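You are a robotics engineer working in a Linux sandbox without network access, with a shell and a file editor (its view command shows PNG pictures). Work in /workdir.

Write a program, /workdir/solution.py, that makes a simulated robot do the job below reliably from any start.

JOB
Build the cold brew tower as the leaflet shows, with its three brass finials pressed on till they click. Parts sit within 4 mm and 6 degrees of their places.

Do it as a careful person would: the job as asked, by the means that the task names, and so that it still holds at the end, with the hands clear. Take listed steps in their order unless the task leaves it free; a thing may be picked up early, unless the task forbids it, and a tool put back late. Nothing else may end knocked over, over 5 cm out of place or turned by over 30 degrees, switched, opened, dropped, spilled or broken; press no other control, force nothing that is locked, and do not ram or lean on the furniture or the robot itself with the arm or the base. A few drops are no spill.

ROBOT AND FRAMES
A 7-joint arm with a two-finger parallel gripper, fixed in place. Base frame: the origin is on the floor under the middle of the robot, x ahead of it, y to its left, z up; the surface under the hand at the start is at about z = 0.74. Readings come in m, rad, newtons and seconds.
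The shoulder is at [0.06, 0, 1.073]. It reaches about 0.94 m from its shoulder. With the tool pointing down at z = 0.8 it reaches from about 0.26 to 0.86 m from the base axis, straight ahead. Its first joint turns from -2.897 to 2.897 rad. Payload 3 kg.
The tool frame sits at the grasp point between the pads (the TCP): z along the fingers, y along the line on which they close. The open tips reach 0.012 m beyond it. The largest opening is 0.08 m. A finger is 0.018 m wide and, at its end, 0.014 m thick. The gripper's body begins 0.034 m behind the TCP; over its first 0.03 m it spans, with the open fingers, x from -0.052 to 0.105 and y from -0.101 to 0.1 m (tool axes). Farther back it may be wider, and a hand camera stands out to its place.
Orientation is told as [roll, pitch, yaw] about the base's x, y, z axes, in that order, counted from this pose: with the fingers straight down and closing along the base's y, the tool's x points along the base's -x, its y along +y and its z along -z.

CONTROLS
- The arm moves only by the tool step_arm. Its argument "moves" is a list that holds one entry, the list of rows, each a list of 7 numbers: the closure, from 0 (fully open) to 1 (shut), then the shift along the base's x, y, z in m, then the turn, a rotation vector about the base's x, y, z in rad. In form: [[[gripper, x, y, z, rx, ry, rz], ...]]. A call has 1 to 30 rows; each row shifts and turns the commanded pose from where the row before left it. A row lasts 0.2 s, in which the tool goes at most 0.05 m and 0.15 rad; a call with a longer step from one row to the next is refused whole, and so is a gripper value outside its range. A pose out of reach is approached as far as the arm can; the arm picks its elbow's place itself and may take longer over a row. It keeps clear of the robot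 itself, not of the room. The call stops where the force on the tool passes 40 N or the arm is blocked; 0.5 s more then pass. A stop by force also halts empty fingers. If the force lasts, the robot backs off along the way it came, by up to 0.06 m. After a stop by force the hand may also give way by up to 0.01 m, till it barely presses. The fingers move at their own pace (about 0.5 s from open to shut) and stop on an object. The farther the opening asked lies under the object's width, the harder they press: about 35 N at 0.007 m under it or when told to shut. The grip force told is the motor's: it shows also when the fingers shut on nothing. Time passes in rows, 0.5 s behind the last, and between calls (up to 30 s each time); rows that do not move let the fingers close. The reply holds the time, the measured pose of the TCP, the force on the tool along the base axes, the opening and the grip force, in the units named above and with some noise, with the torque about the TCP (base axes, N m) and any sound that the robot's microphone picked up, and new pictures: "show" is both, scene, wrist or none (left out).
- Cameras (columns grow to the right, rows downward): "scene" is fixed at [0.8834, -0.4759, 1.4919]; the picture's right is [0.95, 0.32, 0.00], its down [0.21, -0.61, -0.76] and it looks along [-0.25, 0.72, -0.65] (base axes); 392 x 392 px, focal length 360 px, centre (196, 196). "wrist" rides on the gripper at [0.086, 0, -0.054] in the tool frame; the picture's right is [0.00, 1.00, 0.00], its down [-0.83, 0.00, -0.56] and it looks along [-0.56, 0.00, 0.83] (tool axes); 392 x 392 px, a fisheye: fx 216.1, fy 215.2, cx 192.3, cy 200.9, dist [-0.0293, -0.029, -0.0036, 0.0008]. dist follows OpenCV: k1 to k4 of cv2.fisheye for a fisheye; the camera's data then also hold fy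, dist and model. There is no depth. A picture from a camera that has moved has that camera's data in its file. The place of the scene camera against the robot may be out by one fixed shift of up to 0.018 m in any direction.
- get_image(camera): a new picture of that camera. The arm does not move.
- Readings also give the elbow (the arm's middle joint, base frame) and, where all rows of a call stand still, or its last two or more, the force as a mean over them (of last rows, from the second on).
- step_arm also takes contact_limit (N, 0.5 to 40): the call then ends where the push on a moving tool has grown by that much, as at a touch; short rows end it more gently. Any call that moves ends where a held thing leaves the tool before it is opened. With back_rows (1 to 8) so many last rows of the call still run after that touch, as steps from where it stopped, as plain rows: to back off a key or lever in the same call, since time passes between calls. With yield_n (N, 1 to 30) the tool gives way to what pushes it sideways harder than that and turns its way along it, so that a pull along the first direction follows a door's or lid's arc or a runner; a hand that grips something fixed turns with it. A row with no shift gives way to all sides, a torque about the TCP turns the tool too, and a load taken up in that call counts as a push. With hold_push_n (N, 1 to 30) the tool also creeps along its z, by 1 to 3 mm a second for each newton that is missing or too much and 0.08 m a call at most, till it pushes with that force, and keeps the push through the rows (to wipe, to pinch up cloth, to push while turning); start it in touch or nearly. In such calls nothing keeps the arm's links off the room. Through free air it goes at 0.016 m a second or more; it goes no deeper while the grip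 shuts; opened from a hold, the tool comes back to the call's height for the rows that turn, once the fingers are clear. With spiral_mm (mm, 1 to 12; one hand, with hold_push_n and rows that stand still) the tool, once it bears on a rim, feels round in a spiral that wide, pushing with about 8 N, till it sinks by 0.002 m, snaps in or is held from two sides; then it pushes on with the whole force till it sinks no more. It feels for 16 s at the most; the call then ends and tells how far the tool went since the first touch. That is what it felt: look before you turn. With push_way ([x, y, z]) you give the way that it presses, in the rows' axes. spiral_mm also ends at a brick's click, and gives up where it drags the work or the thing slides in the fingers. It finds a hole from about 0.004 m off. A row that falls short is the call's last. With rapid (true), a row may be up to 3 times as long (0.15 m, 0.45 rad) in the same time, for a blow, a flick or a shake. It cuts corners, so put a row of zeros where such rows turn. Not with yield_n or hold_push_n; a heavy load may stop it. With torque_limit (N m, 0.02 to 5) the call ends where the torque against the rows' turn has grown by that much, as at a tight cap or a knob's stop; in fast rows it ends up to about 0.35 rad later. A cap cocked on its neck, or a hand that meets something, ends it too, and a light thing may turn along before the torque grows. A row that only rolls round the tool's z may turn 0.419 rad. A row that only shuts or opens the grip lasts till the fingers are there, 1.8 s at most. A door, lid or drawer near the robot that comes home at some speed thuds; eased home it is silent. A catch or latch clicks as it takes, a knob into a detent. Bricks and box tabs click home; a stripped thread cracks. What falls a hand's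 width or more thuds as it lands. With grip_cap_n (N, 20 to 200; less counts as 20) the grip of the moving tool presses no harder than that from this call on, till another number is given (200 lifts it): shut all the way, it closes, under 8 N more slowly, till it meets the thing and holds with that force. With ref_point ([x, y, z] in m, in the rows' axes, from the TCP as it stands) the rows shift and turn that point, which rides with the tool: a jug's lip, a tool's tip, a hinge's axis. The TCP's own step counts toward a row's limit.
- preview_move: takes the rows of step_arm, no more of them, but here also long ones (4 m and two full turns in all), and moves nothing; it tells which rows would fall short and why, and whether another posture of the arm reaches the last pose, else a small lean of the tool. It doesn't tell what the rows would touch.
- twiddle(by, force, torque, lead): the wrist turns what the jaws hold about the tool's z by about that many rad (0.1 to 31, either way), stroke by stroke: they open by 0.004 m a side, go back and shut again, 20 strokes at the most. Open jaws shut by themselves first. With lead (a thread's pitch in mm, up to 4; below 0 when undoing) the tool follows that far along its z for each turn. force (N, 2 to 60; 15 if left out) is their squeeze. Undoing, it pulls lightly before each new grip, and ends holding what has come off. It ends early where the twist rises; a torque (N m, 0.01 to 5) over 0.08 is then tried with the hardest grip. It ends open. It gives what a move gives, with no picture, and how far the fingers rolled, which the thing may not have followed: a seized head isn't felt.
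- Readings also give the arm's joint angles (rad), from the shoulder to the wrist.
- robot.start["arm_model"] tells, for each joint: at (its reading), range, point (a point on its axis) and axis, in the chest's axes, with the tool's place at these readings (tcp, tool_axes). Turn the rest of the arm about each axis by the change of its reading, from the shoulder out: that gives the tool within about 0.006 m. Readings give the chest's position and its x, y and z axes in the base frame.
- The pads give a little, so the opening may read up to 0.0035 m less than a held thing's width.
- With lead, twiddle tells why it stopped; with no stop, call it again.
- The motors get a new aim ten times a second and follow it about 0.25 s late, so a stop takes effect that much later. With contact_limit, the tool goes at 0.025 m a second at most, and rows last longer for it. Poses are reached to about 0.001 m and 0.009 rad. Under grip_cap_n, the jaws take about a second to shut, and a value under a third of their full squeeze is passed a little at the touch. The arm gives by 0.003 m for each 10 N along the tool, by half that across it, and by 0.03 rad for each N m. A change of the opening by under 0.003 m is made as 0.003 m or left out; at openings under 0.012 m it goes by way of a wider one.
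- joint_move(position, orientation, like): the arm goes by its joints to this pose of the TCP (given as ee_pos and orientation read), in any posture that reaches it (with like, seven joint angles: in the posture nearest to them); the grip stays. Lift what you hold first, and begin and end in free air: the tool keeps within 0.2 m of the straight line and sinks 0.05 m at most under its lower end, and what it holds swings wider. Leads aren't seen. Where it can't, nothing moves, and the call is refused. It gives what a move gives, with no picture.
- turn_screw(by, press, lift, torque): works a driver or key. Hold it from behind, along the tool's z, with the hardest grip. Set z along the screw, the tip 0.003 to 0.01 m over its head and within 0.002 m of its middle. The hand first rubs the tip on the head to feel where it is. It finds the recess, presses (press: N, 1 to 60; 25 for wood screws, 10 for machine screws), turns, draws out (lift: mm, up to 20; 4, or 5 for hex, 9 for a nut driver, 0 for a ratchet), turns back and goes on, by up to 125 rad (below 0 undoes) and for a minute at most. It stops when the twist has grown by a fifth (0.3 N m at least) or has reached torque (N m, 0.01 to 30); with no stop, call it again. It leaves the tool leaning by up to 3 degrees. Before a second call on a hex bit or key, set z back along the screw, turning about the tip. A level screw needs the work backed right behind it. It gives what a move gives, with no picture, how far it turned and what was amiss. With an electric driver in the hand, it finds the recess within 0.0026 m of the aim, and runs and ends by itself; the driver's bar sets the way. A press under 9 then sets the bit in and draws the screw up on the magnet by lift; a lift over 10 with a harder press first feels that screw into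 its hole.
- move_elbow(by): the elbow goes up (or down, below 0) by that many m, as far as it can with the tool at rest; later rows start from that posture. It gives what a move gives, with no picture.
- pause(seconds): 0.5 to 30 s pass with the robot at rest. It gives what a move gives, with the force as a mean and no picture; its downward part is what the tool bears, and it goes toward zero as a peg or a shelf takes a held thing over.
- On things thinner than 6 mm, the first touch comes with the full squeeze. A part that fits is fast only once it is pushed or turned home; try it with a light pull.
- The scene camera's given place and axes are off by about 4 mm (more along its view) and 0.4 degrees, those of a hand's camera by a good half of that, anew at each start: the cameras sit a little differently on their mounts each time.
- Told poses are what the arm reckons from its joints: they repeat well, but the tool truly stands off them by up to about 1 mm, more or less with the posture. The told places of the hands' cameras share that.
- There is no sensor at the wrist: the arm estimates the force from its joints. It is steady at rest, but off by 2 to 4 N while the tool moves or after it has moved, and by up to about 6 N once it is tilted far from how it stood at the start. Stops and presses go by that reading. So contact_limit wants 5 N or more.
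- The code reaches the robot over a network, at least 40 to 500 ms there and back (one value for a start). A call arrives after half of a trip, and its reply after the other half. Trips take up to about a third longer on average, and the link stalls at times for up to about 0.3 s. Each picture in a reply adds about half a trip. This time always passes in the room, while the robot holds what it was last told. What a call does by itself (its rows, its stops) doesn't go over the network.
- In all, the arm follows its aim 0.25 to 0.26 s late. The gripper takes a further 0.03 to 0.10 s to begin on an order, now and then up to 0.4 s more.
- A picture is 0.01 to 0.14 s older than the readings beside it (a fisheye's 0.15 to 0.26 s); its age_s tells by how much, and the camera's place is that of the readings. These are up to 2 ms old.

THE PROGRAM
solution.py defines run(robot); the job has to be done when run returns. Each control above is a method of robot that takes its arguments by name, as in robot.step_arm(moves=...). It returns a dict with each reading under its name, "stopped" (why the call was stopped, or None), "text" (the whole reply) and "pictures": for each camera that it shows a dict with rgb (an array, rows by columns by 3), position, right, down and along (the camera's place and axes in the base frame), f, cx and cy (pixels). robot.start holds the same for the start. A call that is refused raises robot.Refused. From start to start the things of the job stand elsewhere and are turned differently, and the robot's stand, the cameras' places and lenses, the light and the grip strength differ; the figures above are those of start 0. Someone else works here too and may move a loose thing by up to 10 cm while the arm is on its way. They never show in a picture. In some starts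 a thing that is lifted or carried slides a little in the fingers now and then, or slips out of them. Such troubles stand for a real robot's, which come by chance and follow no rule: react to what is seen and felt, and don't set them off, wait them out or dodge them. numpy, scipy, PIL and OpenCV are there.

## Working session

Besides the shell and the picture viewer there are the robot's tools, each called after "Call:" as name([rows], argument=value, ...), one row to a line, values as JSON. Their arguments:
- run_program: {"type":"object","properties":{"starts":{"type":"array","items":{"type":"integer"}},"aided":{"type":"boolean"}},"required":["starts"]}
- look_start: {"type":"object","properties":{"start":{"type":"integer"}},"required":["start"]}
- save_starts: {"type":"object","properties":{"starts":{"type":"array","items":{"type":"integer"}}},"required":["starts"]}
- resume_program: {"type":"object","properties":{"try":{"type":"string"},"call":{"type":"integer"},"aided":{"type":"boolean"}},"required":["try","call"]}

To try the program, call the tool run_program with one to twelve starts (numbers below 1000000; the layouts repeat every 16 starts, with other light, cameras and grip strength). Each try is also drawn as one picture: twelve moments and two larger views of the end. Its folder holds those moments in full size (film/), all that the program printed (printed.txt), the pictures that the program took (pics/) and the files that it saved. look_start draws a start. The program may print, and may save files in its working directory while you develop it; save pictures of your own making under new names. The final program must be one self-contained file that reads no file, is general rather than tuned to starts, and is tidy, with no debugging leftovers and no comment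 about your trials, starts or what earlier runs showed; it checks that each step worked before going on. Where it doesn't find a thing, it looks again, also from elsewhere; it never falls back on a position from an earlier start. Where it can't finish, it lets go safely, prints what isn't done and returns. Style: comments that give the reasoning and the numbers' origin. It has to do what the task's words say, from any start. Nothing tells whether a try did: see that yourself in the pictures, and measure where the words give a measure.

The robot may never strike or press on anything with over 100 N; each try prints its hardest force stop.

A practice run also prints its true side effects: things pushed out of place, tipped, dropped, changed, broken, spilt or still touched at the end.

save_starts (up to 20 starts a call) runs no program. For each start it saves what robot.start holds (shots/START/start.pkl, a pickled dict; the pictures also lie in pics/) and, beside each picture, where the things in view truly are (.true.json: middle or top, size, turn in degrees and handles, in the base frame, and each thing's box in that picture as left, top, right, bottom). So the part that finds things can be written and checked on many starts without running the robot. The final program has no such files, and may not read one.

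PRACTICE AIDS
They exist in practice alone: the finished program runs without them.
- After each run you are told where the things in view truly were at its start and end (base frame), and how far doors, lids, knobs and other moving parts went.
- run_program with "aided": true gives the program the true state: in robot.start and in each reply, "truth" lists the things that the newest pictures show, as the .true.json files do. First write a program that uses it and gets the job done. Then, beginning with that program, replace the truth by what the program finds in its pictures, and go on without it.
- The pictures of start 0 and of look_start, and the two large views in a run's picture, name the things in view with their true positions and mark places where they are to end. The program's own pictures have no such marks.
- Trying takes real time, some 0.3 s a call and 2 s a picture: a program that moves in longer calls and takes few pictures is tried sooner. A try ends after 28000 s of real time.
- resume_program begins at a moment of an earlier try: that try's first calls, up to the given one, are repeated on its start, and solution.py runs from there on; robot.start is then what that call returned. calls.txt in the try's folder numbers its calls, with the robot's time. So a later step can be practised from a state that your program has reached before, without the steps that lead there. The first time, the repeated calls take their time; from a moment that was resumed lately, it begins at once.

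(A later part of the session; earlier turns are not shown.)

```bash
cd /workdir && cat src/c_map.py src/g_bench.py
```

```text
# --------------------------------------------------------------------------
# Finding things on the table, to within a few millimetres.
# --------------------------------------------------------------------------

CELL = 0.002
SEEN = 0.33            # share of an outline that must lie on edges; chance gives up to 0.27
LEAFLET_HALF = 0.21    # the leaflet is an A3 sheet that leans back by 30 degrees

RODS = ("walnut post", "beech post", "needle")
# Bigger and plainer things come first, as each find blanks out its place.
LOOSE_KINDS = ["shelf", "shelf", "red lid", "blue lid", "coaster", "white lid", "grounds glass",
               "water glass", "filter", "finial", "finial", "finial", "carafe"]


def ramp(value, low, high):
    return np.clip((value - low) / (high - low), 0, 1)


def tints(rgb):
    """Warmth (red over blue), greenness and lightness as logarithms, so that
    light and colour cast only add a constant to them."""
    red, green, blue = np.moveaxis(np.log(rgb + 6), -1, 0)
    return np.stack([red - blue, green - (red + blue) / 2, (red + green + blue) / 3], -1)


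def mean_over(image, inside, reach):
    """Mean of the image over a figure round each cell; inside(x, y) draws it."""
    kernel = inside(*np.meshgrid(*[span(CELL * np.ceil(reach / CELL), CELL)] * 2)).astype(np.float32)
    return cv2.filter2D(image.astype(np.float32), -1, kernel / kernel.sum())


def ring_mean(image, inner, outer):
    return mean_over(image, lambda x, y: (np.hypot(x, y) >= inner) & (np.hypot(x, y) <= outer), outer)


def box_mean(image, yaw, xs, ys):
    def inside(x, y):
        along, across = x * np.cos(yaw) + y * np.sin(yaw), y * np.cos(yaw) - x * np.sin(yaw)
        return (along >= xs[0]) & (along <= xs[1]) & (across >= ys[0]) & (across <= ys[1])
    return mean_over(image, inside, np.hypot(np.abs(xs).max(), np.abs(ys).max()))


class TableMap:
    """Views laid over each other as seen from straight above.  What is at the
    chosen height comes out sharp; colours are told against the table's."""

    def __init__(self, views, middle, reach):
        x, y = np.meshgrid(middle[0] + span(reach, CELL), middle[1] + span(reach, CELL))
        self.cells = np.stack([x, y, np.full_like(x, TABLE)], -1)
        self.views = [(view, self.against_table(view)) for view in views]
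        self.layers = {}

    @staticmethod
    def against_table(view):
        """The table is the one large bluish surface under the camera."""
        colours = tints(view.rgb)
        under = np.stack(np.meshgrid(span(0.6, 0.01), span(0.6, 0.01), [0.0]), -1)[:, :, 0]
        uv = view.project(under * (view.eye[2] - TABLE + 0.1) / 0.4 + [*view.eye[:2], TABLE])
        seen = sample(colours, uv)[view.shows(uv)]
        cool = np.percentile(seen[:, 0], 10)
        return colours - np.median(seen[np.abs(seen[:, 0] - cool) < 0.1], 0)

    def layer(self, height):
        """Warmth, greenness and lightness on a level plane; near views count most."""
        if height not in self.layers:
            total, weights = np.zeros(self.cells.shape, np.float32), np.zeros(self.cells.shape[:2], np.float32)
            for view, colours in self.views:
                reach = 2.5 * (view.eye[2] - TABLE)
                near = np.ix_(np.abs(self.cells[:, 0, 1] - view.eye[1]) < reach,
                              np.abs(self.cells[0, :, 0] - view.eye[0]) < reach)
                points = self.cells[near] + height * UP
                if points.size:
                    uv = view.project(points)
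                    weight = view.shows(uv) * (0.3 / np.linalg.norm(points - view.eye, axis=-1)) ** 4
                    total[near] += weight[..., None] * sample(colours, uv)
                    weights[near] += weight
            unseen = weights == 0
            total[unseen], weights[unseen] = (0.3, 0, -2), 1    # nothing in the kit is this dark
            self.layers[height] = np.moveaxis(total / weights[..., None], -1, 0)
        return self.layers[height]

    def bare(self, height=0.0):
        warm, green, light = self.layer(height)
        return ramp(np.abs(warm), 0.18, 0.09) * ramp(light, -1.2, -0.9)

    def walnut(self, height):
        warm, green, light = self.layer(height)
        return ramp(warm, 0.22, 0.4) * ramp(green, 0.0, -0.025) * ramp(green, -0.2, -0.13) * ramp(light, 0.2, 0.0)

    def band(self, signal, r):
        """How much a thin circle stands out on both sides, all the way round."""
        stands_out = []
        for middle in np.arange(8) * np.pi / 4:
            inner, on, outer = (
                mean_over(signal, lambda x, y: (np.abs(np.hypot(x, y) - radius) < 0.0014)
                          & (np.abs(wrap(np.arctan2(y, x) - middle)) < np.pi / 8), r + 0.006)
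                for radius in (r - 0.0045, r, r + 0.0045))
            stands_out.append(on - np.maximum(inner, outer))
        return np.sort(stands_out, 0)[1:-1].mean(0)

    def score(self, kind, yaw):
        """How well the kind fits at each cell: about 1 on it, about 0 elsewhere.
        The limits lie between the table's colour and that of the material."""
        if kind == "base":
            return ring_mean(self.walnut(0.026), 0, 0.085) - ring_mean(self.walnut(0.026), 0.1, 0.115)
        if kind == "shelf":
            wood = self.walnut(0.012)
            arms = np.min([box_mean(wood, yaw + third, (0.04, 0.078), (-0.012, 0.012)) for third in THIRDS], 0)
            gaps = np.mean([box_mean(wood, yaw + third, (-0.075, -0.05), (-0.02, 0.02)) for third in THIRDS], 0)
            return (arms + ring_mean(wood, 0.026, 0.038)) / 2 - (gaps + ring_mean(wood, 0, 0.014)) / 2
        if kind == "rack":
            warm, green, _ = self.layer(0.024)
            wood = ramp(warm, 0.4, 0.65) * ramp(green, -0.05, -0.01)
            return 2 * box_mean(wood, yaw, (-0.1, 0.1), (-0.05, 0.05)) - 1.6 * box_mean(wood, yaw, (-0.115, 0.115), (-0.065, 0.065))
        if kind == "leaflet":    # the middle of its foot line, with yaw pointing into it
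            warm, _, light = self.layer(0.0)
            paper = ramp(warm, 0.1, 0.2) * ramp(light, -0.05, 0.15)    # so are floor and wall, beyond the table
            return (box_mean(paper, yaw, (0, 0.03), (-LEAFLET_HALF, LEAFLET_HALF)) * (self.inland > 0.05)
                    * box_mean(self.bare(), yaw, (-0.02, 0), (-LEAFLET_HALF, LEAFLET_HALF)))
        shape = SHAPES[kind]
        r = shape.solid[0][2]
        if shape.clear:
            warm, green, _ = self.layer(round(np.mean([edge[0][0, 2] for edge in shape.edges[:2]]), 3))
            signal = {"carafe": 40 * warm, "grounds glass": 10 * warm - 20 * green,
                      "water glass": -20 * warm - 20 * green}[kind]
            green = self.layer(0.03)[1]    # the glass itself is a little greener than the table
            tint = ramp(ring_mean(green, 0, r) - np.minimum(ring_mean(green, r + 0.01, r + 0.025), 0.01), -0.004, 0.012)
            band = self.band(signal, r) * (0.2 + 0.8 * tint if kind == "carafe" else 1)
            disc = ramp(ring_mean(green, 0.012, r) - np.maximum(ring_mean(green, r + 0.004, r + 0.015), 0), 0, 0.03)
            return (np.maximum(band, 0) + 0.5 * disc) * ramp(ring_mean(self.bare(), 0, 0.05), 0.15, 0.45)
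        if shape.height > 0.1:    # only on its axis is a post wood or brass at every height
            slices = [ramp(self.layer(height)[0], 0.2, 0.4) for height in (0.025, 0.06, 0.095)]
            return (np.min([ring_mean(cut, 0, 0.7 * r) for cut in slices], 0)
                    - np.min([ring_mean(cut, r + 0.005, r + 0.012) for cut in slices], 0))
        height = {"filter": 0.004, "finial": 0.012}.get(kind, 0.016)
        warm, green, light = self.layer(height)
        pale = ramp(warm, 0.08, 0.15) * ramp(warm, 0.5, 0.35)
        material = {"red lid": ramp(warm, 0.3, 0.6) * ramp(green, -0.12, -0.2),
                    "blue lid": ramp(warm, -0.15, -0.3),
                    "coaster": ramp(warm, 0.5, 0.68) * ramp(green, -0.05, -0.015),
                    "white lid": pale * ramp(light, 0.1, 0.35),
                    "filter": pale * ramp(light, -0.5, -0.25),
                    "finial": ramp(warm, 0.35, 0.65) * ramp(green, -0.01, 0.04)}[kind]
        hole = 0.009 if kind.endswith("lid") else 0
        return (ring_mean(material, hole, r - 0.001) - ring_mean(material, r + 0.004, r + 0.012)) \
            * ramp(ring_mean(self.bare(), r + 0.01, r + 0.03), 0.1, 0.3)

    @cached_property
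    def inland(self):
        """Distance from each cell to the table's edge; negative off the table."""
        bare = cv2.morphologyEx((self.bare() > 0.5).astype(np.uint8), cv2.MORPH_OPEN, np.ones((9, 9), np.uint8))
        patches = cv2.findContours(bare, cv2.RETR_EXTERNAL, cv2.CHAIN_APPROX_SIMPLE)[0]
        top = np.zeros_like(bare)
        cv2.fillConvexPoly(top, cv2.convexHull(max(patches, key=cv2.contourArea)), 1)
        return CELL * (cv2.distanceTransform(top, cv2.DIST_L2, 5) - cv2.distanceTransform(1 - top, cv2.DIST_L2, 5))

    def room(self, cylinders):
        """Distance from each cell to the nearest of the cylinders."""
        room = np.full(self.cells.shape[:2], 1.0)
        for x, y, r, _, _ in cylinders:
            room = np.minimum(room, np.hypot(self.cells[..., 0] - x, self.cells[..., 1] - y) - r)
        return room

    def peaks(self, scores, yaws, count, length=0.0):
        """The best few distinct places for a thing so long, each with its yaw and score."""
        best, found = np.max(scores, 0), []
        for _ in range(count):
            cell = np.unravel_index(best.argmax(), best.shape)
            yaw = yaws[np.argmax([score[cell] for score in scores])]
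            found.append((self.cells[cell], yaw, best[cell]))
            axis = self.cells[cell] + span(length / 2, 0.005)[:, None] * heading(yaw)
            best[self.room([(x, y, 0.012, 0, 0) for x, y, _ in axis]) < 0] = -np.inf
        return found

    def places(self, kind, others, count, yaws=None):
        """The likeliest places for the kind that are not taken by others, with their scores."""
        yaws = np.arange(0, PERIODS.get(kind, 0.1), 0.2) if yaws is None else yaws
        allowed = self.room(cylinders_of(others)) > SHAPES[kind].solid[0][2] - 0.005
        scores = [self.score(kind, yaw) * allowed for yaw in yaws]
        return [(resting(kind, cell, yaw), score) for cell, yaw, score in self.peaks(scores, yaws, count)]

    def find(self, kind, others):
        """The best place for the kind, and its score."""
        best = self.places(kind, others, 1)[0]
        return self.places(kind, others, 1, best[0].yaw + span(0.09, 0.03))[0] if kind in PERIODS else best

    def rods(self, kind, others, count):
        """Where the newest view shows two parallel edges, as far apart as the
        sides of the kind when it lies on the table."""
        view, shape = self.views[-1][0], SHAPES[kind]
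        _, _, r, bottom, top = shape.walls[0]
        axis = self.cells + (resting(kind, SHOULDER, 0, shape.lies).middle[2] - TABLE) * UP
        tall = cylinders_of(other for other in others if other.shape.height > 0.05) + [0, 0, 0.003, 0, 0.003]
        seen = view.shows(view.project(axis)) & ~np.array([hidden(row, view.eye, tall) for row in axis])
        yaws, scores = np.arange(60) * np.pi / 60, []
        for fan in yaws.reshape(-1, 5):    # an edge's direction need only be right to 0.1 rad
            across = np.cross(heading(fan[2]), axis - view.eye)
            across *= r / np.linalg.norm(across, axis=-1, keepdims=True)
            left, right = view.project(axis + across), view.project(axis - across)
            normal = (left - right) / (np.linalg.norm(left - right, axis=-1, keepdims=True) + 1e-9)
            both = np.sqrt(view.evidence(left, normal) * view.evidence(right, normal)) * seen
            scores += [box_mean(both, yaw, np.array([-0.5, 0.5]) * (top - bottom), (-0.0011, 0.0011)) for yaw in fan]
        offset = (shape.height - top - bottom) / 2
        return [resting(kind, cell + offset * heading(way), way, shape.lies)
                for cell, yaw, _ in self.peaks(scores, yaws, count, shape.height) for way in (yaw, yaw + np.pi)]

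    def warmth_along(self, rod, others):
        """For the points of a rod's axis that the views show: 1 where the colour is
        that of wood or brass, -1 where it is the table's."""
        axis, signs = rod.point(np.arange(0.001, rod.shape.height, SPACING)[:, None] * UP), []
        for view, colours in self.views:
            seen = view.shows(view.project(axis)) & ~hidden(axis, view.eye, cylinders_of(others))
            signs.append(2 * ramp(sample(colours, view.project(axis))[seen, 0], 0.08, 0.25) - 1)
        return np.concatenate(signs)


def fit_standing(views, part, others, reach):
    """Measure a part that stands on a known floor, so far from where it is believed."""
    turns = part.kind in PERIODS
    search = [(0, span(reach, 0.002)), (1, span(reach, 0.002))] + [(5, span(0.12, 0.04))] * turns
    return measure(views, part, others, (0.01, 0.01, 0.0006, 0, 0, 0.1 * turns), search)


def fit_lying(views, part, others):
    """Measure a part that lies flat; its ends are known less well than its sides."""
    search = [(0, span(0.25 * part.shape.height, 0.0025)), (1, span(0.006, 0.002)), (5, span(0.015, 0.003) / part.shape.height)]
    return measure(views, part, others, (0.02, 0.004, 0.0006, 0, 0, 0.2), search, turn(part.yaw), part.middle)


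def fit_propped(views, part, others):
    """Measure a rod that only seems to lie flat in the newest view.  It may be
    anywhere in the plane of sight, as on the base or against the rack."""
    along, sight = part.axes[:, 2], views[-1].eye - part.middle
    across = np.cross(sight, along) / np.linalg.norm(np.cross(sight, along))
    part = replace(part, at=part.at + 0.03 * sight / sight[2])
    search = [(0, span(0.032, 0.004)), (2, span(0.032, 0.004)), (4, span(0.6, 0.05))]
    found, support = measure(views, part, others, (0.03, 0.004, 0.03, 0, 0.5, 0.1), search,
                             np.c_[along, across, np.cross(along, across)], part.middle)
    return replace(found, axes=turn(np.arctan2(found.axes[1, 2], found.axes[0, 2]), found.lean)), support


def can_be(part, others):
    """Whether a part could rest so.  A known part may have lent it its edges, and
    then the two are in one place.  A lying part cannot run through another, and
    a propped one needs something to lean on."""
    x, y, r, bottom, top = cylinders_of(other for other in others if other.shape.clear == part.shape.clear).T
    axis = part.point(np.linspace(0, part.shape.height, 21)[:, None] * UP)
    out = np.hypot(axis[:, :1] - x, axis[:, 1:2] - y) - r
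    over = np.maximum(axis[:, 2:] - top, bottom - axis[:, 2:])
    if (np.maximum(out + 0.2 * r, over)[10] < 0).any() or part.lowest < TABLE - 0.004:
        return False
    flat = abs(part.lean - (part.shape.lies or 0)) < 0.03 and part.lowest < TABLE + 0.004
    return not part.lying or 0 < np.maximum(out, over).min() < (1 if flat else part.shape.width / 2 + 0.004)
< truncated lines 255-323 >
...t they have shown.
            why = self.arm.move(rest=3) or why if self.held else self.arm.move(poses, **options)
        if self.held and self.arm.opening < 0.004:    # the thinnest stem is 0.008
            part, self.held = self.held_part(), None
            under = [top for x, y, r, _, top in cylinders_of(self.parts) if apart(part.at, (x, y)) < r and top < part.at[2] + 0.005]
            self.missing.append((resting(part.kind, part.middle, part.yaw, floor=max(under, default=TABLE)), self.haunts))
            self.arm.jaws(part.shape.width + 0.01)
            raise Trouble(f"the {part.kind} slipped out of the fingers")
        return why

    def go(self, poses, **options):
        why = self.attempt(poses, **options)
        if why:
            raise Trouble(why)

    def rise(self, pose):
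        """Straight up to the pose's height.  After a push, the first try only
        takes the load off, as the commanded pose lies deep."""
        for _ in range(3):
            if self.arm.tcp[2] < pose.tcp[2] - 0.002:
                self.go([replace(pose, tcp=self.arm.pose.at_height(pose.tcp[2]).tcp)], step=0.006)

    def follow(self, path, **options):
        """Go along a path through free air, and 5 cm back if something is there."""
        start = self.arm.pose
        why = self.attempt(path, **options)
        if why:
            path = [start] + path
            reached = np.argmin([np.linalg.norm(pose.tcp - self.arm.tcp) + 0.1 * abs(wrap(pose.yaw - self.arm.pose.yaw))
                                 for pose in path])
            self.attempt(path[max(reached - 2, 0):max(reached, 1)][::-1], step=0.01)
            if "force" in why or "blocked" in why:
                self.room.caution += 0.01
            self.arm.straighten()
            raise Trouble(why)

    def travel(self, goal, **options):
        """Go to a free pose round whatever is in the way."""
        if self.way_out:
            self.rise(self.arm.pose.at_height(self.way_out))
            self.way_out = None
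        up, across, down = self.room.route(self.arm.pose, goal, self.balls(), cylinders_of(self.parts))
        # A repeated pose makes a still row, which keeps the arm from cutting the corner.
        path = up + up[-1:] + across + across[-1:]
        if len(across) > 4:
            self.follow(path)
            self.arm.straighten()
            path = []
        self.follow(path + down + [goal], **options)

    def view(self):
        return View(self.arm.reply, "wrist", self.mount)

    def look(self, pose=None):
        """A wrist picture; it is up to 0.26 s old, so the arm rests first."""
        if pose is None:
            self.go([], rest=1, show="wrist")
        else:
            self.travel(pose, rest=2, show="wrist")
        return self.view()

    def outlook(self, pose, target, lowest, overhead=False):
        """A free pose like the given one, but higher, that has the target in view;
        None if there is none.  Overhead puts the camera as nearly over it as may
        be: from there, an error in height does not turn into one in position."""
        balls, cylinders = self.balls(), cylinders_of(self.parts)
        options = [(share, lift) for share in (1, 0.7, 0.4, 0)[0 if overhead else 3:] for lift in np.arange(0, 0.3, 0.015)]
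        for share, lift in sorted(options, key=lambda option: option[1] - 0.12 * option[0]):
            found = pose.at_height(lowest + lift).moved(share * (target - pose.camera) * [1, 1, 0]).within_reach()
            if found.possible() and found.sees(target) and self.room.clearance(found, balls, cylinders) > 0.01:
                return found
        return None

    # ---- the survey ----

    def scan(self, stops):
        """Pictures from 0.25 over the table, which is above all loose parts."""
        views = []
        for r, azimuth, twist in stops:
            pose = facing(heading(azimuth) * r + [*SHOULDER[:2], TABLE + 0.25], twist)
            self.go(sweep(self.arm.pose, pose), rest=2, show="wrist")
            views.append(self.view())
        self.arm.straighten()
        return views

    def survey(self):
        """Find the base, calibrate the camera on it and map everything else."""
        views = [View(self.start, camera, self.mount) for camera in ("scene", "wrist")]
        base, score = TableMap(views, SHOULDER, 0.9).find("base", [])
        if score < FOUND:
            views = self.scan((0.55, azimuth, 0) for azimuth in np.arange(1.8, -1.9, -0.6))
            base, score = TableMap(views, SHOULDER, 0.9).find("base", [])
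        if score < FOUND:
            raise Trouble("the base is nowhere to be seen")
        fan = polar(base.at)[1] + np.linspace(0.75, -0.75, 5)
        views = self.scan([(0.42, azimuth, 0) for azimuth in fan] + [(0.66, azimuth, 0) for azimuth in fan[::-1]]
                          + [(0.70, azimuth, np.pi) for azimuth in fan])

        base, _ = TableMap(views, base.at, 0.2).find("base", [])
        middle = base.point([[0, 0, 0.026]])
        near = [view for view in views if apart(view.eye, base.at) < 0.27 and view.shows(view.project(middle))[0]]
        self.mount, base, support = calibrate(near, self.base_in(near, base, []), [], self.mount, 1.0)
        DEV.note("calibrated", self.mount * 1e3, base.at, base.yaw, support)  #dev
        if support < SEEN:
            raise Trouble("the base's outline does not fit the pictures")
        for view in views:
            view.remount(self.mount)
        self.tower["base"] = base = replace(base, built=True)
        self.map_table(views, base)

    @staticmethod
    def base_in(views, base, others):
        """The base's exact place, from a rough one, and the turn at which three
        spots on the pitch circle are darker than the wood round them."""
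        nearest = nearest_views(views, base)[0]
        found, _ = measure([nearest], base, others, (0.01, 0.01, 0.01, 0, 0, 0),
                           [(0, span(0.012, 0.002)), (1, span(0.012, 0.002)), (2, span(0.008, 0.004))])
        red = np.log(nearest.rgb[..., 0] + 6)
        spots = cv2.GaussianBlur(red, (0, 0), 1.5) - cv2.GaussianBlur(red, (0, 0), 5)
        yaws = span(np.pi / 3, 0.01)
        holes = found.point(heading(yaws[:, None] + THIRDS) * PITCH + 0.026 * UP)
        return resting("base", found.at, found.yaw + yaws[sample(spots, nearest.project(holes)).sum(1).argmin()])

    def refine_mount(self):
        """Views of the base from four sides and two heights pin the camera's
        mount down at working distance."""
        base = self.tower["base"]
        for _ in range(3):
            views = []
            for twist, height in ((np.pi, 0.2), (np.pi, 0.09), (np.pi / 2, 0.09), (0, 0.09), (-np.pi / 2, 0.09), (0, 0.2)):
                pose = facing(base.at, twist)
                if pose := self.outlook(pose.moved(0.05 * heading(pose.yaw)), base.middle, TABLE + height):
                    views.append(self.look(pose))
                    if not self.is_there(base, views[-1], 0.004):
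                        break
            else:
                self.mount, found, support = calibrate(views, base, self.besides(base), self.mount, 0.5)
                DEV.note("calibrated", self.mount * 1e3, found.at, found.yaw, support)  #dev
                base.at, base.axes = found.at, found.axes
                return
        raise Trouble("the base did not stay where it was seen")

    def map_table(self, views, base):
        table = TableMap(views, base.at, 0.6)
        leaflet, score = table.find("leaflet", [])
        self.room = Room(table, leaflet if score > 0.4 else None)
        rack, _ = table.find("rack", [base])
        self.parts = [base, rack, *self.rack_contents(rack, views)]
        # The hole farthest from the rack is filled first, so no post has to be lifted over another.
        base.axes = turn(max(base.yaw + THIRDS, key=lambda yaw: heading(yaw) @ (base.at - rack.at)))
        for kind in LOOSE_KINDS:
            part, score = table.find(kind, self.parts)
            DEV.note("found", kind, part.at, round(score, 2))  #dev
            if score < 0.8:    # its colour leaves a doubt, so its outline decides
                part, score = max((fit_standing(nearest_views(views, place)[:3], place, self.parts, 0.008)
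                                   for place, _ in table.places(kind, self.parts, 5)), key=lambda fit: fit[1])
                DEV.note("  !! outline", kind, part.at, round(score, 2))  #dev
            if score < SEEN:    # the search then spreads out from the base
                self.missing.append((resting(kind, base.at), []))
            else:
                self.parts.append(resting(kind, part.at, part.yaw))

    def rack_contents(self, rack, views):
        """The rack's outline fits either way round; its posts tell which."""
        views = nearest_views(views, rack)[:4]
        found, _ = measure(views, rack, [], (0.005, 0.005, 0, 0, 0, 0.05),
                           [(0, span(0.008, 0.002)), (1, span(0.008, 0.002)), (5, span(0.08, 0.02))])
        rack.at, rack.axes = found.at, found.axes
        best = (-1, [])
        for flip in (1, -1):
            posts = [Part(kind, rack.point(np.multiply(spot, (flip, flip, 1))), np.eye(3), racked=True)
                     for kind, spot in RACK_PLACES]
            support = np.mean([measure(views, post, [rack], (0.001, 0.001, 0, 0, 0, 0))[1] for post in posts])
            DEV.note("rack", flip, support)  #dev
            best = max(best, (support, posts), key=lambda b: b[0])
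        return best[1]

    # ---- keeping track ----

    @staticmethod
    def locate(part, view, others):
        """The part as a close view shows it, and the share of its outline that was found."""
        turns = part.kind in PERIODS or part.lying
        search = [(0, span(0.007, 0.001)), (1, span(0.007, 0.001))] + [(5, span(0.06, 0.03))] * int(turns)
        found, support = measure([view], part, others, (0.004, 0.004, 0.0006, 0, 0, 0.05 * turns), search, pivot=part.middle)
        DEV.fit("locate", view, part, found, support, others)  #dev
        return replace(found, at=np.r_[found.at[:2], part.at[2]]), support

    def is_there(self, part, view, within, adopt=False):
        """Whether the part is within so much of its believed place.  If not, or if
        told to, it takes the place where it is seen; if it is gone, it is sought."""
        before = part.middle
        found, support = self.locate(part, view, self.besides(part))
        if support < SEEN:
            self.find_again(part)
        elif adopt or apart(before, found.middle) > within:
            part.at, part.axes = found.at, found.axes
        return np.linalg.norm(before - part.middle) < within

    def neighbours_there(self, part, view):
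        """Make sure that the loose parts round this one are still where they were,
        as the hand is about to pass close by them."""
        return all(self.is_there(other, view, 0.006) for other in without(self.parts, part)
                   if other.kind in LOOSE_KINDS and not other.built and apart(other.at, part.at) < 0.2
                   and in_sight(view, other, self.besides(other)) > 0.45)

    def search_stops(self, middle):
        """The middle, then rings round it: someone moves a thing by up to 0.1, and
        a fallen post may roll on to the table's end."""
        stops = np.array([middle + r * heading(angle) for r, count in ((0, 1), (0.1, 3), (0.27, 6), (0.5, 10))
                          for angle in np.arange(count) * 2 * np.pi / count]) * [1, 1, 0] + TABLE * UP
        reach = np.hypot(*(stops - SHOULDER)[:, :2].T)
        return stops[(self.room.from_edge(stops) > -0.05) & (reach > 0.34) & (reach < 1.0)]

    def search(self, part, others, guesses):
        """Look down on one stop after another, from over the tallest loose part,
        until something fits the part's outline and still does from close by."""
        views, doubted = [], []
        for stop in self.search_stops(part.middle):
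            if not (pose := self.outlook(facing(stop, 0.0), stop, TABLE + max(part.shape.height + 0.06, 0.21))):
                continue
            views.append(self.look(pose))
            found, support = recognise(views[-3:], part, others, stop, 0.22, guesses)
            DEV.note("again", part.kind, found.middle, "lean %.2f sup %.2f" % (found.lean, support))  #dev
            if (support < SEEN or self.room.from_edge(found.middle[None])[0] < -0.02
                    or any(apart(found.middle, place) < 0.01 for place in doubted)):
                continue
            # Its height shows between a view from aside, across a rod, and one from overhead.
            pose = facing(found.middle, wrap(found.yaw + np.pi / 2 - polar(found.middle)[1], np.pi) * found.lying)
            lowest = max(found.cylinders()[:, 4].max() + 0.03, TABLE + 0.1)
            poses = [self.outlook(pose.moved(-0.04 * heading(pose.yaw)), found.middle, lowest),
                     self.outlook(pose, found.middle, lowest, overhead=True)]
            views += [self.look(pose) for pose in poses if pose]
            doubted.append(found.middle)
            found, support = recognise(views[-2:], part, others, found.middle, 0.1, [found])
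            DEV.note("again close", part.kind, found.middle, "lean %.2f yaw %.2f sup %.2f" % (found.lean, found.yaw, support))  #dev
            if support >= SURE and max(self.locate(found, view, others)[1] for view in views[-2:]) >= SEEN:
                return self.base_in(views, found, others) if part.kind == "base" else found
        raise Trouble(f"the {part.kind} is nowhere to be seen")

    def find_again(self, part, guesses=()):
        """Find a part that has fallen or has been moved.  The tower moves as a whole,
        and so does the rack with what stands in it."""
        group = list(self.tower.values()) if part.built else [part]
        if part.racked:
            group = loose("rack", self.parts) + [other for other in self.parts if other.racked]
        before = as_one(group) if part.built or part.racked else replace(part)
        found = self.search(before, without(self.parts, *group), [before, *guesses])
        if part.built or part.racked:
            carry_along(group, before, found)
        else:
            part.at, part.axes, part.racked = found.at, found.axes, found.racked
        if part not in self.parts:
            self.parts.append(part)
        if np.linalg.norm(before.middle - found.middle) > 0.01 or found.lying:
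            self.changed, self.parked = True, []


def nearest_views(views, part):
    return sorted(views, key=lambda view: apart(view.eye, part.at))


def carry_along(group, before, after):
    """Move the parts of a group over the table as one of them has moved."""
    rotation, origin, goal = turn(after.yaw - before.yaw), before.at, np.r_[after.at[:2], before.at[2]]
    for member in group:
        member.at, member.axes = goal + rotation @ (member.at - origin), rotation @ member.axes
```

```bash
cd /workdir && cat src/h_job.py src/e_arm.py
```

```text
# --------------------------------------------------------------------------
# Taking parts and seating them.
# --------------------------------------------------------------------------

# Where to try again after landing on a rim: most seats leave 0.5 to 1 mm of play.
# A long part may also have swung between the pads, which moves its foot along x.
PECKS = [np.zeros(3)] * 2 + [r * heading(angle) for r in (0.0009, 0.0018) for angle in np.array([0, 3, 1, 4, 2, 5]) * np.pi / 3]
SWINGS = [np.array([x, 0, 0]) for x in (0.003, -0.003, 0.005, -0.005)]
CHAMFERED = ("walnut post", "beech post", "shelf", "finial", "needle")    # these find their way under a push


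def slide_of(part):
    """How much lower a held part may hang: it can slide till it leaves the
    fingers, and a flat one can swing between them."""
    return max(part.shape.overlap, 0.025)


class Builder(Bench):
    def __init__(self, robot):
        super().__init__(robot)
        self.steps = leaflet_steps()
        self.planner = None
        self.grip = None          # how the held part was taken,
        self.first_seen = None    # how it looked in the hand then,
        self.last_seen = None     # and how since
        self.clicks_before = 0    # clicks heard before the latest part went to its seat
        self.undone = []          # what went wrong for good

    # ---- taking ----

    def approach(self, part, grip, pose, rise):
        """Measure the part from above and bring the open jaws over it.  There it gets
        a second look, as it may have been moved meanwhile.  Returns the pose for
        the grip, or None if things do not stand as they did for the plan."""
        self.arm.closure, yaw = 1 - grip.opening / FULL_OPENING, part.yaw
        slender = part.shape.height > 0.1 and not part.lying    # its sides are seen best from the slant
        view = self.look(self.outlook(pose, part.point([0, 0, grip.hold]), pose.tcp[2] + rise, not slender) or pose.moved(rise * UP))
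        if not (self.is_there(part, view, 0.005, adopt=True) and self.neighbours_there(part, view)):
            return None
        pose = grip.pose(part, pose.yaw + wrap(part.yaw - yaw))
        view = self.look(pose.moved(rise * UP))
        return pose if self.is_there(part, view, 0.003) and self.neighbours_there(part, view) else None

    def take(self, candidates, step):
        """Grip one of the candidates in a way that suits the step, and lift it."""
        for _ in range(5):
            seat = step.seat(self.tower)
            plan = self.planner.plan(candidates, self.parts, step, seat)
            if plan is None:
                self.changed = True
                raise Trouble(f"no room for a grip on the {step.kind}")
            part, grip, pose = plan
            DEV.note("plan", part.kind, "r %.2f twist %.2f pitch %.2f lower %.2f" % (polar(part.at)[0], pose.twist, grip.pitch, grip.lower))  #dev
            rise = lift_for(part) + step.gates[0] * is_at(part, seat, 0.03)
            if pose := self.approach(part, grip, pose, rise):
                break
        else:
            raise Trouble(f"the {step.kind} was never where it was looked for")
        above = pose.moved(rise * UP)
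        if np.linalg.norm(self.arm.tcp - above.tcp) > 0.002:
            self.travel(above)
        self.way_out = above.tcp[2]
        # The force reading may jump by itself, so only a second stop is believed.
        why = self.attempt([pose], step=0.005, contact_limit=TOUCH) and self.attempt([pose], step=0.005, contact_limit=TOUCH)
        if why is None:
            self.servo(np.zeros(3), pose.tcp, 0.001)
        if why or np.linalg.norm(self.arm.tcp - pose.tcp) > 0.002:
            raise Trouble(f"the fingers did not get down round the {part.kind}")
        self.arm.jaws(0.0, show="wrist")
        DEV.note("gripped", part.kind, self.arm.opening, self.arm.reply["finger_force"])  #dev
        if abs(self.arm.opening - part.shape.width + 0.0008) > 0.0025:    # the pads give by 0.8 mm
            opening = self.arm.opening
            self.arm.jaws(grip.opening)
            raise Trouble(f"the jaws closed to {opening:.4f} on the {part.kind}")
        self.parts.remove(part)
        self.grip, self.haunts = grip, [part, replace(seat, built=False)]
        self.held = in_tool(part, self.arm.tcp, self.arm.axes)
        self.first_seen, _ = self.in_hand(self.view(), self.held, (0.001, 0.001, 0.0007, 0, 0.005, 0), (), "ref")
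        self.held, self.first_seen = centred(self.held), centred(self.first_seen)
        self.last_seen = self.first_seen
        self.go([above], step=0.006)

    def in_hand(self, view, held, spread, search, tag=None):
        """The held part as a picture shows it, in tool axes, and by how many of its
        outline points more than chance (one in five) lie on edges.  Slides and
        swings run up the picture, so only edges across that way count, unless
        the part was taken lying and its distance is in doubt as well."""
        tcp, axes, level = self.arm.tcp, self.arm.axes, turn(self.arm.pose.yaw)
        found, support = measure([view], in_room(held, tcp, axes), self.parts, spread, search, level, tcp)
        if tag: DEV.fit(tag, view, in_room(held, tcp, axes), found, support, self.parts, level)  #dev
        points, normals = visible_outline(view, found, self.parts)
        if not len(points):
            return held, 0.0
        uv = view.project(found.point(points))
        offset, _ = view.edge_near(uv, normals, 2)
        edge = uv + offset[:, None] * normals
        on_edge = view.evidence(edge, normals) * np.exp(-offset ** 2 / 2)
        crowd = np.exp(-((edge[:, None] - edge) ** 2).sum(-1) / 2).sum(1)    # rings seen edge-on must not all claim one edge
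        score = (on_edge - 0.2) / crowd @ np.maximum(normals[:, 1] ** 2, self.haunts[0].lying)
        if held.kind in ("finial", "needle"):
            # These show few such edges.  But brass is warm or dark, so where the top
            # should be and the picture is pale, the part is not.
            top = view.project(found.point((found.shape.height - np.arange(0.002, 0.015, SPACING))[:, None] * UP))
            warm, _, light = tints(sample(view.rgb, top)).T
            score -= (ramp(warm, 0.3, 0.15) * ramp(light, 3.9, 4.3)) @ view.shows(top)
        return in_tool(found, tcp, axes), score

    def check_hand(self, view, tag):
        """Follow the part if it has slid or swung between the pads.  A swing runs
        along the line of sight, where a fit wanders easily, so each freedom has to
        earn some outline points.  The sideways place is always taken as seen:
        then the camera's own error cancels against the seat's."""
        slides, swings = (2, np.arange(-slide_of(self.held), 0.006, 0.0007)), (4, span(0.3, 0.02))
        fits, ways = [], [(0, self.first_seen, (0.0003, 0.001, 0.0003, 0, 0.002, 0), ()),
                          (0, self.last_seen, (0.0003, 0.001, 0.0003, 0, 0.002, 0), ()),
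                          (3, self.first_seen, (0.0003, 0.001, 0.01, 0, 0.002, 0), [slides]),
                          (8, self.first_seen, (0.001, 0.001, 0.01, 0, 0.1, 0), [slides, swings])]
        if self.haunts[0].lying:    # it may have slid across its length as it was lifted
            ways.append((12, self.first_seen, (0.01, 0.001, 0.01, 0, 0.1, 0),
                         [(0, span(0.012, 0.0015)), (2, span(0.015, 0.001)), swings]))
        for cost, start, spread, search in ways:
            found, points = self.in_hand(view, start, spread, search)
            if not search:
                found = replace(start, at=np.array([start.at[0], found.at[1], start.at[2]]))
            fits.append((points - cost, found))
        points, found = max(fits, key=lambda fit: fit[0])
        DEV.hand(tag, self, view, fits, found)  #dev
        if points > 0:
            self.held = replace(found, at=self.held.at + found.at - self.last_seen.at,
                                axes=found.axes @ self.last_seen.axes.T @ self.held.axes)
            self.last_seen = found

    # ---- seating ----

    def servo(self, point, goal, within=0.00035):
        """Bring a point of the tool over the goal, by the readings.  The joints
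        stick through steps under 1 mm, so a small step backs off first."""
        for _ in range(6):
            miss = (goal - self.arm.tcp - self.arm.axes @ point) * [1, 1, 0]
            size = np.linalg.norm(miss)
            DEV.trace(size)  #dev
            if size < within:
                break
            pose = self.arm.pose
            self.go([pose.moved(miss)] if size > 0.0012 else [pose.moved(-0.0015 * miss / size)] * 2 + [pose.moved(0.6 * miss)])

    def pose_for(self, step, yaw, height):
        """The tool's pose that holds the part as it is to rest, so high over its seat."""
        seat, axis = step.seat(self.tower), FINGERS_DOWN @ self.held.axes[:, 2]
        pose = Pose(np.zeros(3), yaw, lean_toward(seat, yaw) - np.arctan2(axis[0], axis[2]))
        if step.caged:    # between the posts the hand can neither tilt nor shift
            if abs(pose.pitch) > 0.09 or abs(self.held.at[0] - self.grip.behind) > 0.003:
                raise Trouble(f"the {step.kind} hangs askew in the fingers")
            pose.pitch = 0.0
        if step.kind == "shelf":
            pose.yaw += wrap(seat.yaw - in_room(self.held, pose.tcp, pose.axes).yaw, THIRDS[1])
        return pose.moved(seat.at + height * UP - pose.axes @ self.held.at)

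    def over_seat(self, step):
        return self.held_part().at[2] - step.seat(self.tower).at[2]

    def check_seat(self, step, view):
        """Measure what the part is to sit on.  False if the tower has been moved."""
        seen = []
        for name in (step.guide,) if step.guide else step.hosts:
            host = self.tower[name]
            others = self.besides(host)
            if in_sight(view, host, others) > 0.1:
                found, support = measure([view], host, others, (0.002, 0.002, 0.0007, 0, 0, 0.02 * (host.kind in ("base", "shelf"))),
                                         [(0, span(0.003, 0.001)), (1, span(0.003, 0.001))])
                DEV.fit("hover", view, host, found, support, others, turn(self.arm.pose.yaw))  #dev
                seen.append(support)
                if support >= SEEN:
                    carry_along(self.tower.values() if step.guide else [host], replace(host), found)
        return max(seen, default=1) > SEEN / 2

    def rod_top(self, step, view):
        """Where the rod ends that the lid has to be threaded on; it may lean."""
        rod = self.tower[step.threads]
        found, support = measure([view], rod, self.besides(rod), (0.0005, 0.0005, 0.0007, 0.03, 0.03, 0),
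                                 [(3, span(0.05, 0.01)), (4, span(0.05, 0.01))])
        DEV.fit("rod", view, rod, found, support, self.besides(rod), turn(self.arm.pose.yaw))  #dev
        return (found if support >= SEEN else rod).point([0, 0, rod.shape.height])

    def push(self, force):
        self.attempt([], rest=8, hold_push_n=force, push_way=[0, 0, -1])

    def descend(self, step, gate, end):
        """Down from over the gate until something is touched; slowly through the
        gate itself, so that a landing on a rim stays light."""
        lined_up, height = self.arm.pose, self.over_seat(step)
        heights = [*np.arange(height - 0.0012, max(gate - 0.004, end), -0.0012), end]
        return self.attempt([lined_up.moved((z - height) * UP) for z in heights], step=0.002 if end < 0 else 0.005,
                            contact_limit=TOUCH)

    def pass_gate(self, step, yaw, number):
        """From over one gate, down to over the next one or onto the seat."""
        gate, last = step.gates[number], number + 1 == len(step.gates)
        # Depths are felt to about 0.6 mm; a finial rests 1.5 mm high, on its catch.
        seated = np.clip(0.6 * gate, 0.0024, 0.003) + 0.0015 * (step.kind == "finial")
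        for tries, peck in enumerate(PECKS + SWINGS * (self.held.shape.tips > 0.055)):
            if step.place and tries == 2:    # it is down, and hangs lower in the fingers than was seen
                seated = gate - 0.004 if gate else slide_of(self.held)
            view = self.look()
            self.check_hand(view, "hand")
            if not self.check_seat(step, view):
                self.missing.append((self.tower["base"], []))
                raise Trouble(f"the place for the {step.kind} is not as it was")
            # The last move aims 6 mm too deep, so that it ends on the seat by touch,
            # and deeper by any slide, in case that was seen wrongly.
            end = (-0.006 - np.linalg.norm(self.last_seen.at - self.first_seen.at) if last
                   else min(step.gates[number + 1] + HOVER, gate - 0.004))
            goal = self.rod_top(step, view) if step.threads and number == 0 else step.seat(self.tower).at
            shift = (goal - step.seat(self.tower).at) * [1, 1, 0] + peck @ turn(yaw).T
            why = self.attempt([self.pose_for(step, yaw, gate + 0.003).moved(shift)], step=0.003, contact_limit=TOUCH)
            if why is None:
                if gate:
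                    self.servo(self.held.at, step.seat(self.tower).at + shift, 0.00035 if last else 0.0007)
                DEV.note("miss", (self.held_part().at - step.seat(self.tower).at - shift) * 1e3)  #dev
                why = self.descend(step, gate, end)
            DEV.note("down", (why or "")[:18], (self.held_part().at - step.seat(self.tower).at) * 1e3, self.arm.reply["ft_force"])  #dev
            if why is None and not last:
                return
            if last and seated < self.over_seat(step) < gate + (0.002 if step.kind in CHAMFERED else -0.003):
                self.push(10)
                DEV.note("  !! pushed", (self.held_part().at - step.seat(self.tower).at) * 1e3, self.arm.reply["ft_force"])  #dev
            self.check_hand(self.look(), "touch")
            if last and self.over_seat(step) < seated and (why or self.over_seat(step) > end + 0.002):
                return
            DEV.note("  !! peck", step.name, self.over_seat(step) * 1e3)  #dev
            self.rise(self.pose_for(step, yaw, gate + HOVER))
        raise Trouble(f"the {step.kind} does not come to rest in its place")

    def carry(self, goal):
        """Take the held part to a pose.  It stays low until it is near there, so that
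        it cannot fall far."""
        start, balls, cylinders = self.arm.pose, self.balls(), cylinders_of(self.parts)
        low = max(start.tcp[2], passing_height(start, balls), passing_height(goal, balls))
        if self.haunts[0].racked and apart(start.tcp, goal.tcp) > 0.11:
            # A post leaves the rack on the robot's side, through a gap in the other row.
            rack = loose("rack", self.parts)[0]
            across = rack.axes[:, 1] * np.sign(rack.axes[:, 1] @ (SHOULDER - rack.at))
            way = (0.085 - (self.held_part().at - rack.at) @ across) * across
            if all(self.room.clearance(start.at_height(low).moved(share * way), balls, cylinders) > TIGHT
                   for share in np.linspace(0, 1, 12)):
                self.follow([start.at_height(low)] * 2 + [start := start.at_height(low).moved(way)], step=0.02)
        for pose in sweep(start, goal)[::-1] if goal.tcp[2] > low + 0.05 else ():
            pose = replace(pose, pitch=goal.pitch, roll=0.0).at_height(low)
            if (apart(pose.tcp, goal.tcp) > 0.16 and apart(pose.tcp, start.tcp) > 0.08
                    and self.room.shaft(pose, goal.tcp[2] - low, balls, cylinders) > 0.025):
                self.travel(pose)
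                break
        self.travel(goal)

    def put(self, step):
        """Set the held part on its seat, let go and look at it."""
        _, pose = self.planner.seat_pose(self.grip, step, step.seat(self.tower), cylinders_of(self.parts),
                                         self.arm.pose.twist if step.place else 0.0)
        if pose is None:
            raise Trouble(f"no room for the hand at the {step.kind}'s place")
        # The part may have slid down on the way, so the last stretch is guarded.
        hover, slide = self.pose_for(step, pose.yaw, step.gates[0] + HOVER), slide_of(self.held)
        DEV.drop(self, step)  #dev
        self.carry(hover.moved(slide * UP).within_reach())
        self.way_out = hover.tcp[2] + slide
        self.attempt([hover], step=0.005, contact_limit=TOUCH)
        for number in range(len(step.gates)):
            self.pass_gate(step, pose.yaw, number)
        part = step.seat(self.tower)
        part = replace(part, at=np.r_[self.held_part().at[:2], part.at[2]])
        clear = self.arm.pose.moved(max(lift_for(part) + 0.013, step.caged * (step.gates[0] + HOVER)) * UP)
        self.held, self.way_out = None, clear.tcp[2]
        self.parts.append(part)
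        self.arm.jaws(self.grip.opening)
        self.rise(clear)
        self.way_out = None
        self.check_placed(part, self.look())
        return part

    def press_home(self, finial, clicks):
        """Press on the dome with the shut fingertips until there is one more than so
        many clicks; in a grip it would slide first.  True if that was heard."""
        over = Pose(finial.at + (finial.shape.height + 0.0127 + 0.003) * UP, self.arm.pose.yaw)
        self.arm.closure = 1.0
        self.travel(over.moved(0.01 * UP), rest=2)
        self.way_out = over.tcp[2] + 0.02
        self.go([over], step=0.005, contact_limit=TOUCH)
        self.servo(np.zeros(3), over.tcp, 0.001)
        for force in (15, 22, 30, 30):
            if self.arm.clicks == clicks:
                self.push(force)
                DEV.note("pressed", force, (self.arm.tcp - over.tcp) * 1e3, self.arm.reply["ft_force"], self.arm.clicks)  #dev
        self.rise(over.at_height(self.way_out))
        return self.arm.clicks > clicks

    def check_placed(self, part, view):
        """The part must stand as it was let go; if not, it counts as loose again."""
        others, level, spin = self.besides(part), turn(self.arm.pose.yaw), 0.02 * (part.kind == "shelf")
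        seated, support = measure([view], part, others, (0.001, 0.001, 0.0007, 0.002, 0.002, spin),
                                  [(0, span(0.002, 0.001)), (1, span(0.002, 0.001))], level)
        DEV.fit("placed", view, part, seated, support, others, level)  #dev
        free, better = measure([view], part, others, (0.001, 0.001, 0.004, 0.08, 0.08, spin),
                               [(2, span(0.004, 0.001) + 0.003), (3, span(0.12, 0.03)), (4, span(0.12, 0.03))], level)
        DEV.fit("free", view, part, free, better, others, level)  #dev
        if better > support + 0.15 and (free.at[2] > part.at[2] + 0.002 or abs(free.lean - part.lean) > 0.05):
            part.at, part.axes, part.built = free.at, free.axes, False
            raise Trouble(f"the {part.kind} does not sit flat")
        if support < SEEN / 2:
            self.parts.remove(part)
            self.missing.append((replace(part, built=False, racked=False), [replace(part, built=False)]))
            raise Trouble(f"the {part.kind} is not where it was let go")
        part.at, part.axes = np.r_[seated.at[:2], part.at[2]], turn(seated.yaw, part.lean)

    # ---- the whole job ----

    def put_back(self):
        if self.held:
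            self.put(setting_down(self.haunts[0]))

    def make_room(self):
        """Move the loose parts that could not be taken at their turn."""
        for _ in LOOSE_KINDS:
            if not (self.changed and (clearing := self.planner.clearing(self.parts, self.tower, self.parked))):
                break
            part, step = clearing
            DEV.note("=== park", part.kind, step.place.middle, step.place.lean)  #dev
            self.take([part], step)
            part = self.put(step)
            self.parked += [] if part.lying else [part]
        self.changed = False

    def do(self, step):
        """One step of the leaflet, from whatever state an earlier trouble has left."""
        self.put_back()
        while self.missing:
            self.find_again(*self.missing[0])
            self.missing.pop(0)
        if step.name not in self.tower:
            self.make_room()
            self.take(loose(step.kind, self.parts), step)
            self.clicks_before = self.arm.clicks
            self.tower[step.name] = self.put(step)
        if step.kind == "finial" and not self.press_home(self.tower[step.name], self.clicks_before):
            self.undone.append(f"{step.name} did not click")

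    def build(self):
        if not DEV.restore(self):  #dev
          self.survey(); self.refine_mount()  #dev
        #final self.survey()
        #final self.refine_mount()
        self.planner = Planner(self.room, self.steps)
        for step in self.steps:
            if step.name in self.tower: continue  #dev
            if DEV.checkpoint(self, step.name): return  #dev
            for _ in range(6):
                try:
                    self.do(step)
                    break
                except Trouble as trouble:
                    print(f"{step.name}: {trouble}")
                if self.arm.crashes:
                    raise Trouble("a glass has broken")
            else:
                raise Trouble(f"the {step.name} is not in place")

    def let_go(self):
        """Free the hand: put the part back, or else lower it until it touches."""
        try:
            self.put_back()
        except Trouble:
            if self.held:
                self.attempt([self.arm.pose.moved((TABLE - self.held_part().lowest - 0.005) * UP)], step=0.005, contact_limit=TOUCH)
                self.held, self.way_out = None, self.arm.tcp[2] + 0.08
                self.arm.jaws(self.grip.opening)

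    def stand_back(self):
        """Withdraw the hand, with a last look at the whole tower."""
        tower = as_one(list(self.tower.values()))
        pose = facing(tower.at - 0.12 * heading(polar(tower.at)[1]), 0.0)
        view = self.look(self.outlook(pose, tower.middle, tower.at[2] + tower.shape.height + 0.06))
        if self.locate(tower, view, without(self.parts, *self.tower.values()))[1] < SEEN:
            self.undone.append("the tower does not look as it was built")


def centred(held):
    """Once a part is free, the jaws centre it and square it to the pads."""
    axis = held.axes[:, 2] * [1, 0, 1]
    squared = Rotation.from_rotvec(np.cross(held.axes[:, 2], axis)).as_matrix() @ held.axes
    return replace(held, at=held.at * [1, 0, 1], axes=squared)


def run(robot):
    robot = DEV.wrap(robot)  #dev
    builder = Builder(robot)
    for phase in (builder.build, builder.let_go, builder.stand_back):
        try:
            phase()
        except Trouble as trouble:
            builder.undone.append(str(trouble))
        except Exception:  #dev
            DEV.save(builder); raise  #dev
        if builder.room is None:
            break
    left = [step.name for step in builder.steps if step.name not in builder.tower]
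    if left:
        builder.undone.append("still to be placed: " + ", ".join(left))
    print("Not done: " + "; ".join(builder.undone) if builder.undone else "The tower is built.")
    DEV.save(builder)  #dev

# --------------------------------------------------------------------------
# The arm.
# --------------------------------------------------------------------------

FULL_OPENING = 0.08
TOUCH = 6.0    # N; the force reading wanders by up to 4 N while the arm moves


class Arm:
    """Turns poses into rows.  Rows count from the commanded pose, so that is
    kept here; after a stop it is wherever the tool has come to rest."""

    def __init__(self, robot):
        self.robot = robot
        self.closure = float(np.clip(1 - robot.start["opening"] / FULL_OPENING, 0, 1))
        self.clicks = self.crashes = 0
        self.adopt(robot.start)

    def adopt(self, reply):
        self.reply = reply
        self.aim_tcp, self.aim_axes = self.tcp, self.axes

    @property
    def tcp(self):
        return np.array(self.reply["ee_pos"], float)

    @property
    def axes(self):
        return tool_axes(self.reply)

    @property
    def opening(self):
        return self.reply["opening"]

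    @property
    def pose(self):
        """The commanded pose."""
        yaw, roll, pitch = Rotation.from_matrix(self.aim_axes @ FINGERS_DOWN).as_euler("ZXY")
        return Pose(self.aim_tcp, yaw, pitch, roll * (abs(roll) > 0.03))    # less is only the arm's give

    def rows_to(self, pose, step):
        shift = pose.tcp - self.aim_tcp
        rotation = Rotation.from_matrix(pose.axes @ self.aim_axes.T).as_rotvec()
        count = int(np.ceil(max(np.linalg.norm(shift) / step, np.linalg.norm(rotation) / 0.12, 1)))
        self.aim_tcp, self.aim_axes = pose.tcp, pose.axes
        return [[self.closure, *shift / count, *rotation / count]] * count

    def move(self, poses=(), step=0.03, rest=0, show=None, **guard):
        """Go through the poses, then stand for rest rows.  Returns why the move
        was stopped, or None."""
        rows = [row for pose in poses for row in self.rows_to(pose, step)] + [[self.closure] + [0] * 6] * rest
        while rows:
            batch, rows = np.array(rows[:30], float).tolist(), rows[30:]
            extra = {"show": show} if show and not rows else {}
            try:
                self.reply = self.robot.step_arm(moves=[batch], **extra, **guard)
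            except self.robot.Refused as refusal:
                self.adopt(self.reply)
                return f"refused: {refusal}"
            DEV.call(self, batch, guard)  #dev
            self.clicks += any(sound in str(self.reply.get("heard")) for sound in ("click", "snap"))
            self.crashes += "crash" in str(self.reply.get("heard"))
            why = self.reply["stopped"] or next((key for key in self.reply if key.startswith("out of reach")), None)
            if why:
                self.adopt(self.reply)
                return why
        # Free poses are reached to 1 mm and 0.009 rad; more means that a push has shifted the count.
        if np.linalg.norm(self.tcp - self.aim_tcp) > 0.0013 or np.linalg.norm(self.axes - self.aim_axes) > 0.018:
            self.adopt(self.reply)
        return None

    def jaws(self, opening, **options):
        self.closure = float(np.clip(1 - opening / FULL_OPENING, 0, 1))
        return self.move(rest=3, **options)

    def straighten(self):
        """The elbow drifts aside as the hand goes round, which costs reach and
        swings the forearm.  Bring it back to its highest; the tool keeps its pose."""
        pose, angles = self.pose, np.array(self.reply["joint angles"])
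        wrist, elbow = pose.links[:2]
        if np.linalg.norm(self.reply["elbow"] - elbow) < 0.025 or not pose.possible():
            return
        angles[[0, 2, 4, 5, 6]] = polar(wrist)[1], 0.0, *pose.wrist_angles
        before = np.linalg.norm(self.reply["elbow"] - elbow)  #dev
        orientation = Rotation.from_matrix(pose.axes @ FINGERS_DOWN).as_euler("xyz")
        try:
            self.adopt(self.robot.joint_move(position=pose.tcp.tolist(), orientation=orientation.tolist(), like=angles.tolist()))
        except self.robot.Refused:
            self.adopt(self.robot.move_elbow(by=0.15))
            DEV.note("  !! joint_move refused")  #dev
        DEV.note("elbow", before, np.linalg.norm(self.reply["elbow"] - elbow), np.array(self.reply["joint angles"]) - angles, (self.tcp - pose.tcp) * 1e3, self.reply["stopped"])  #dev
```

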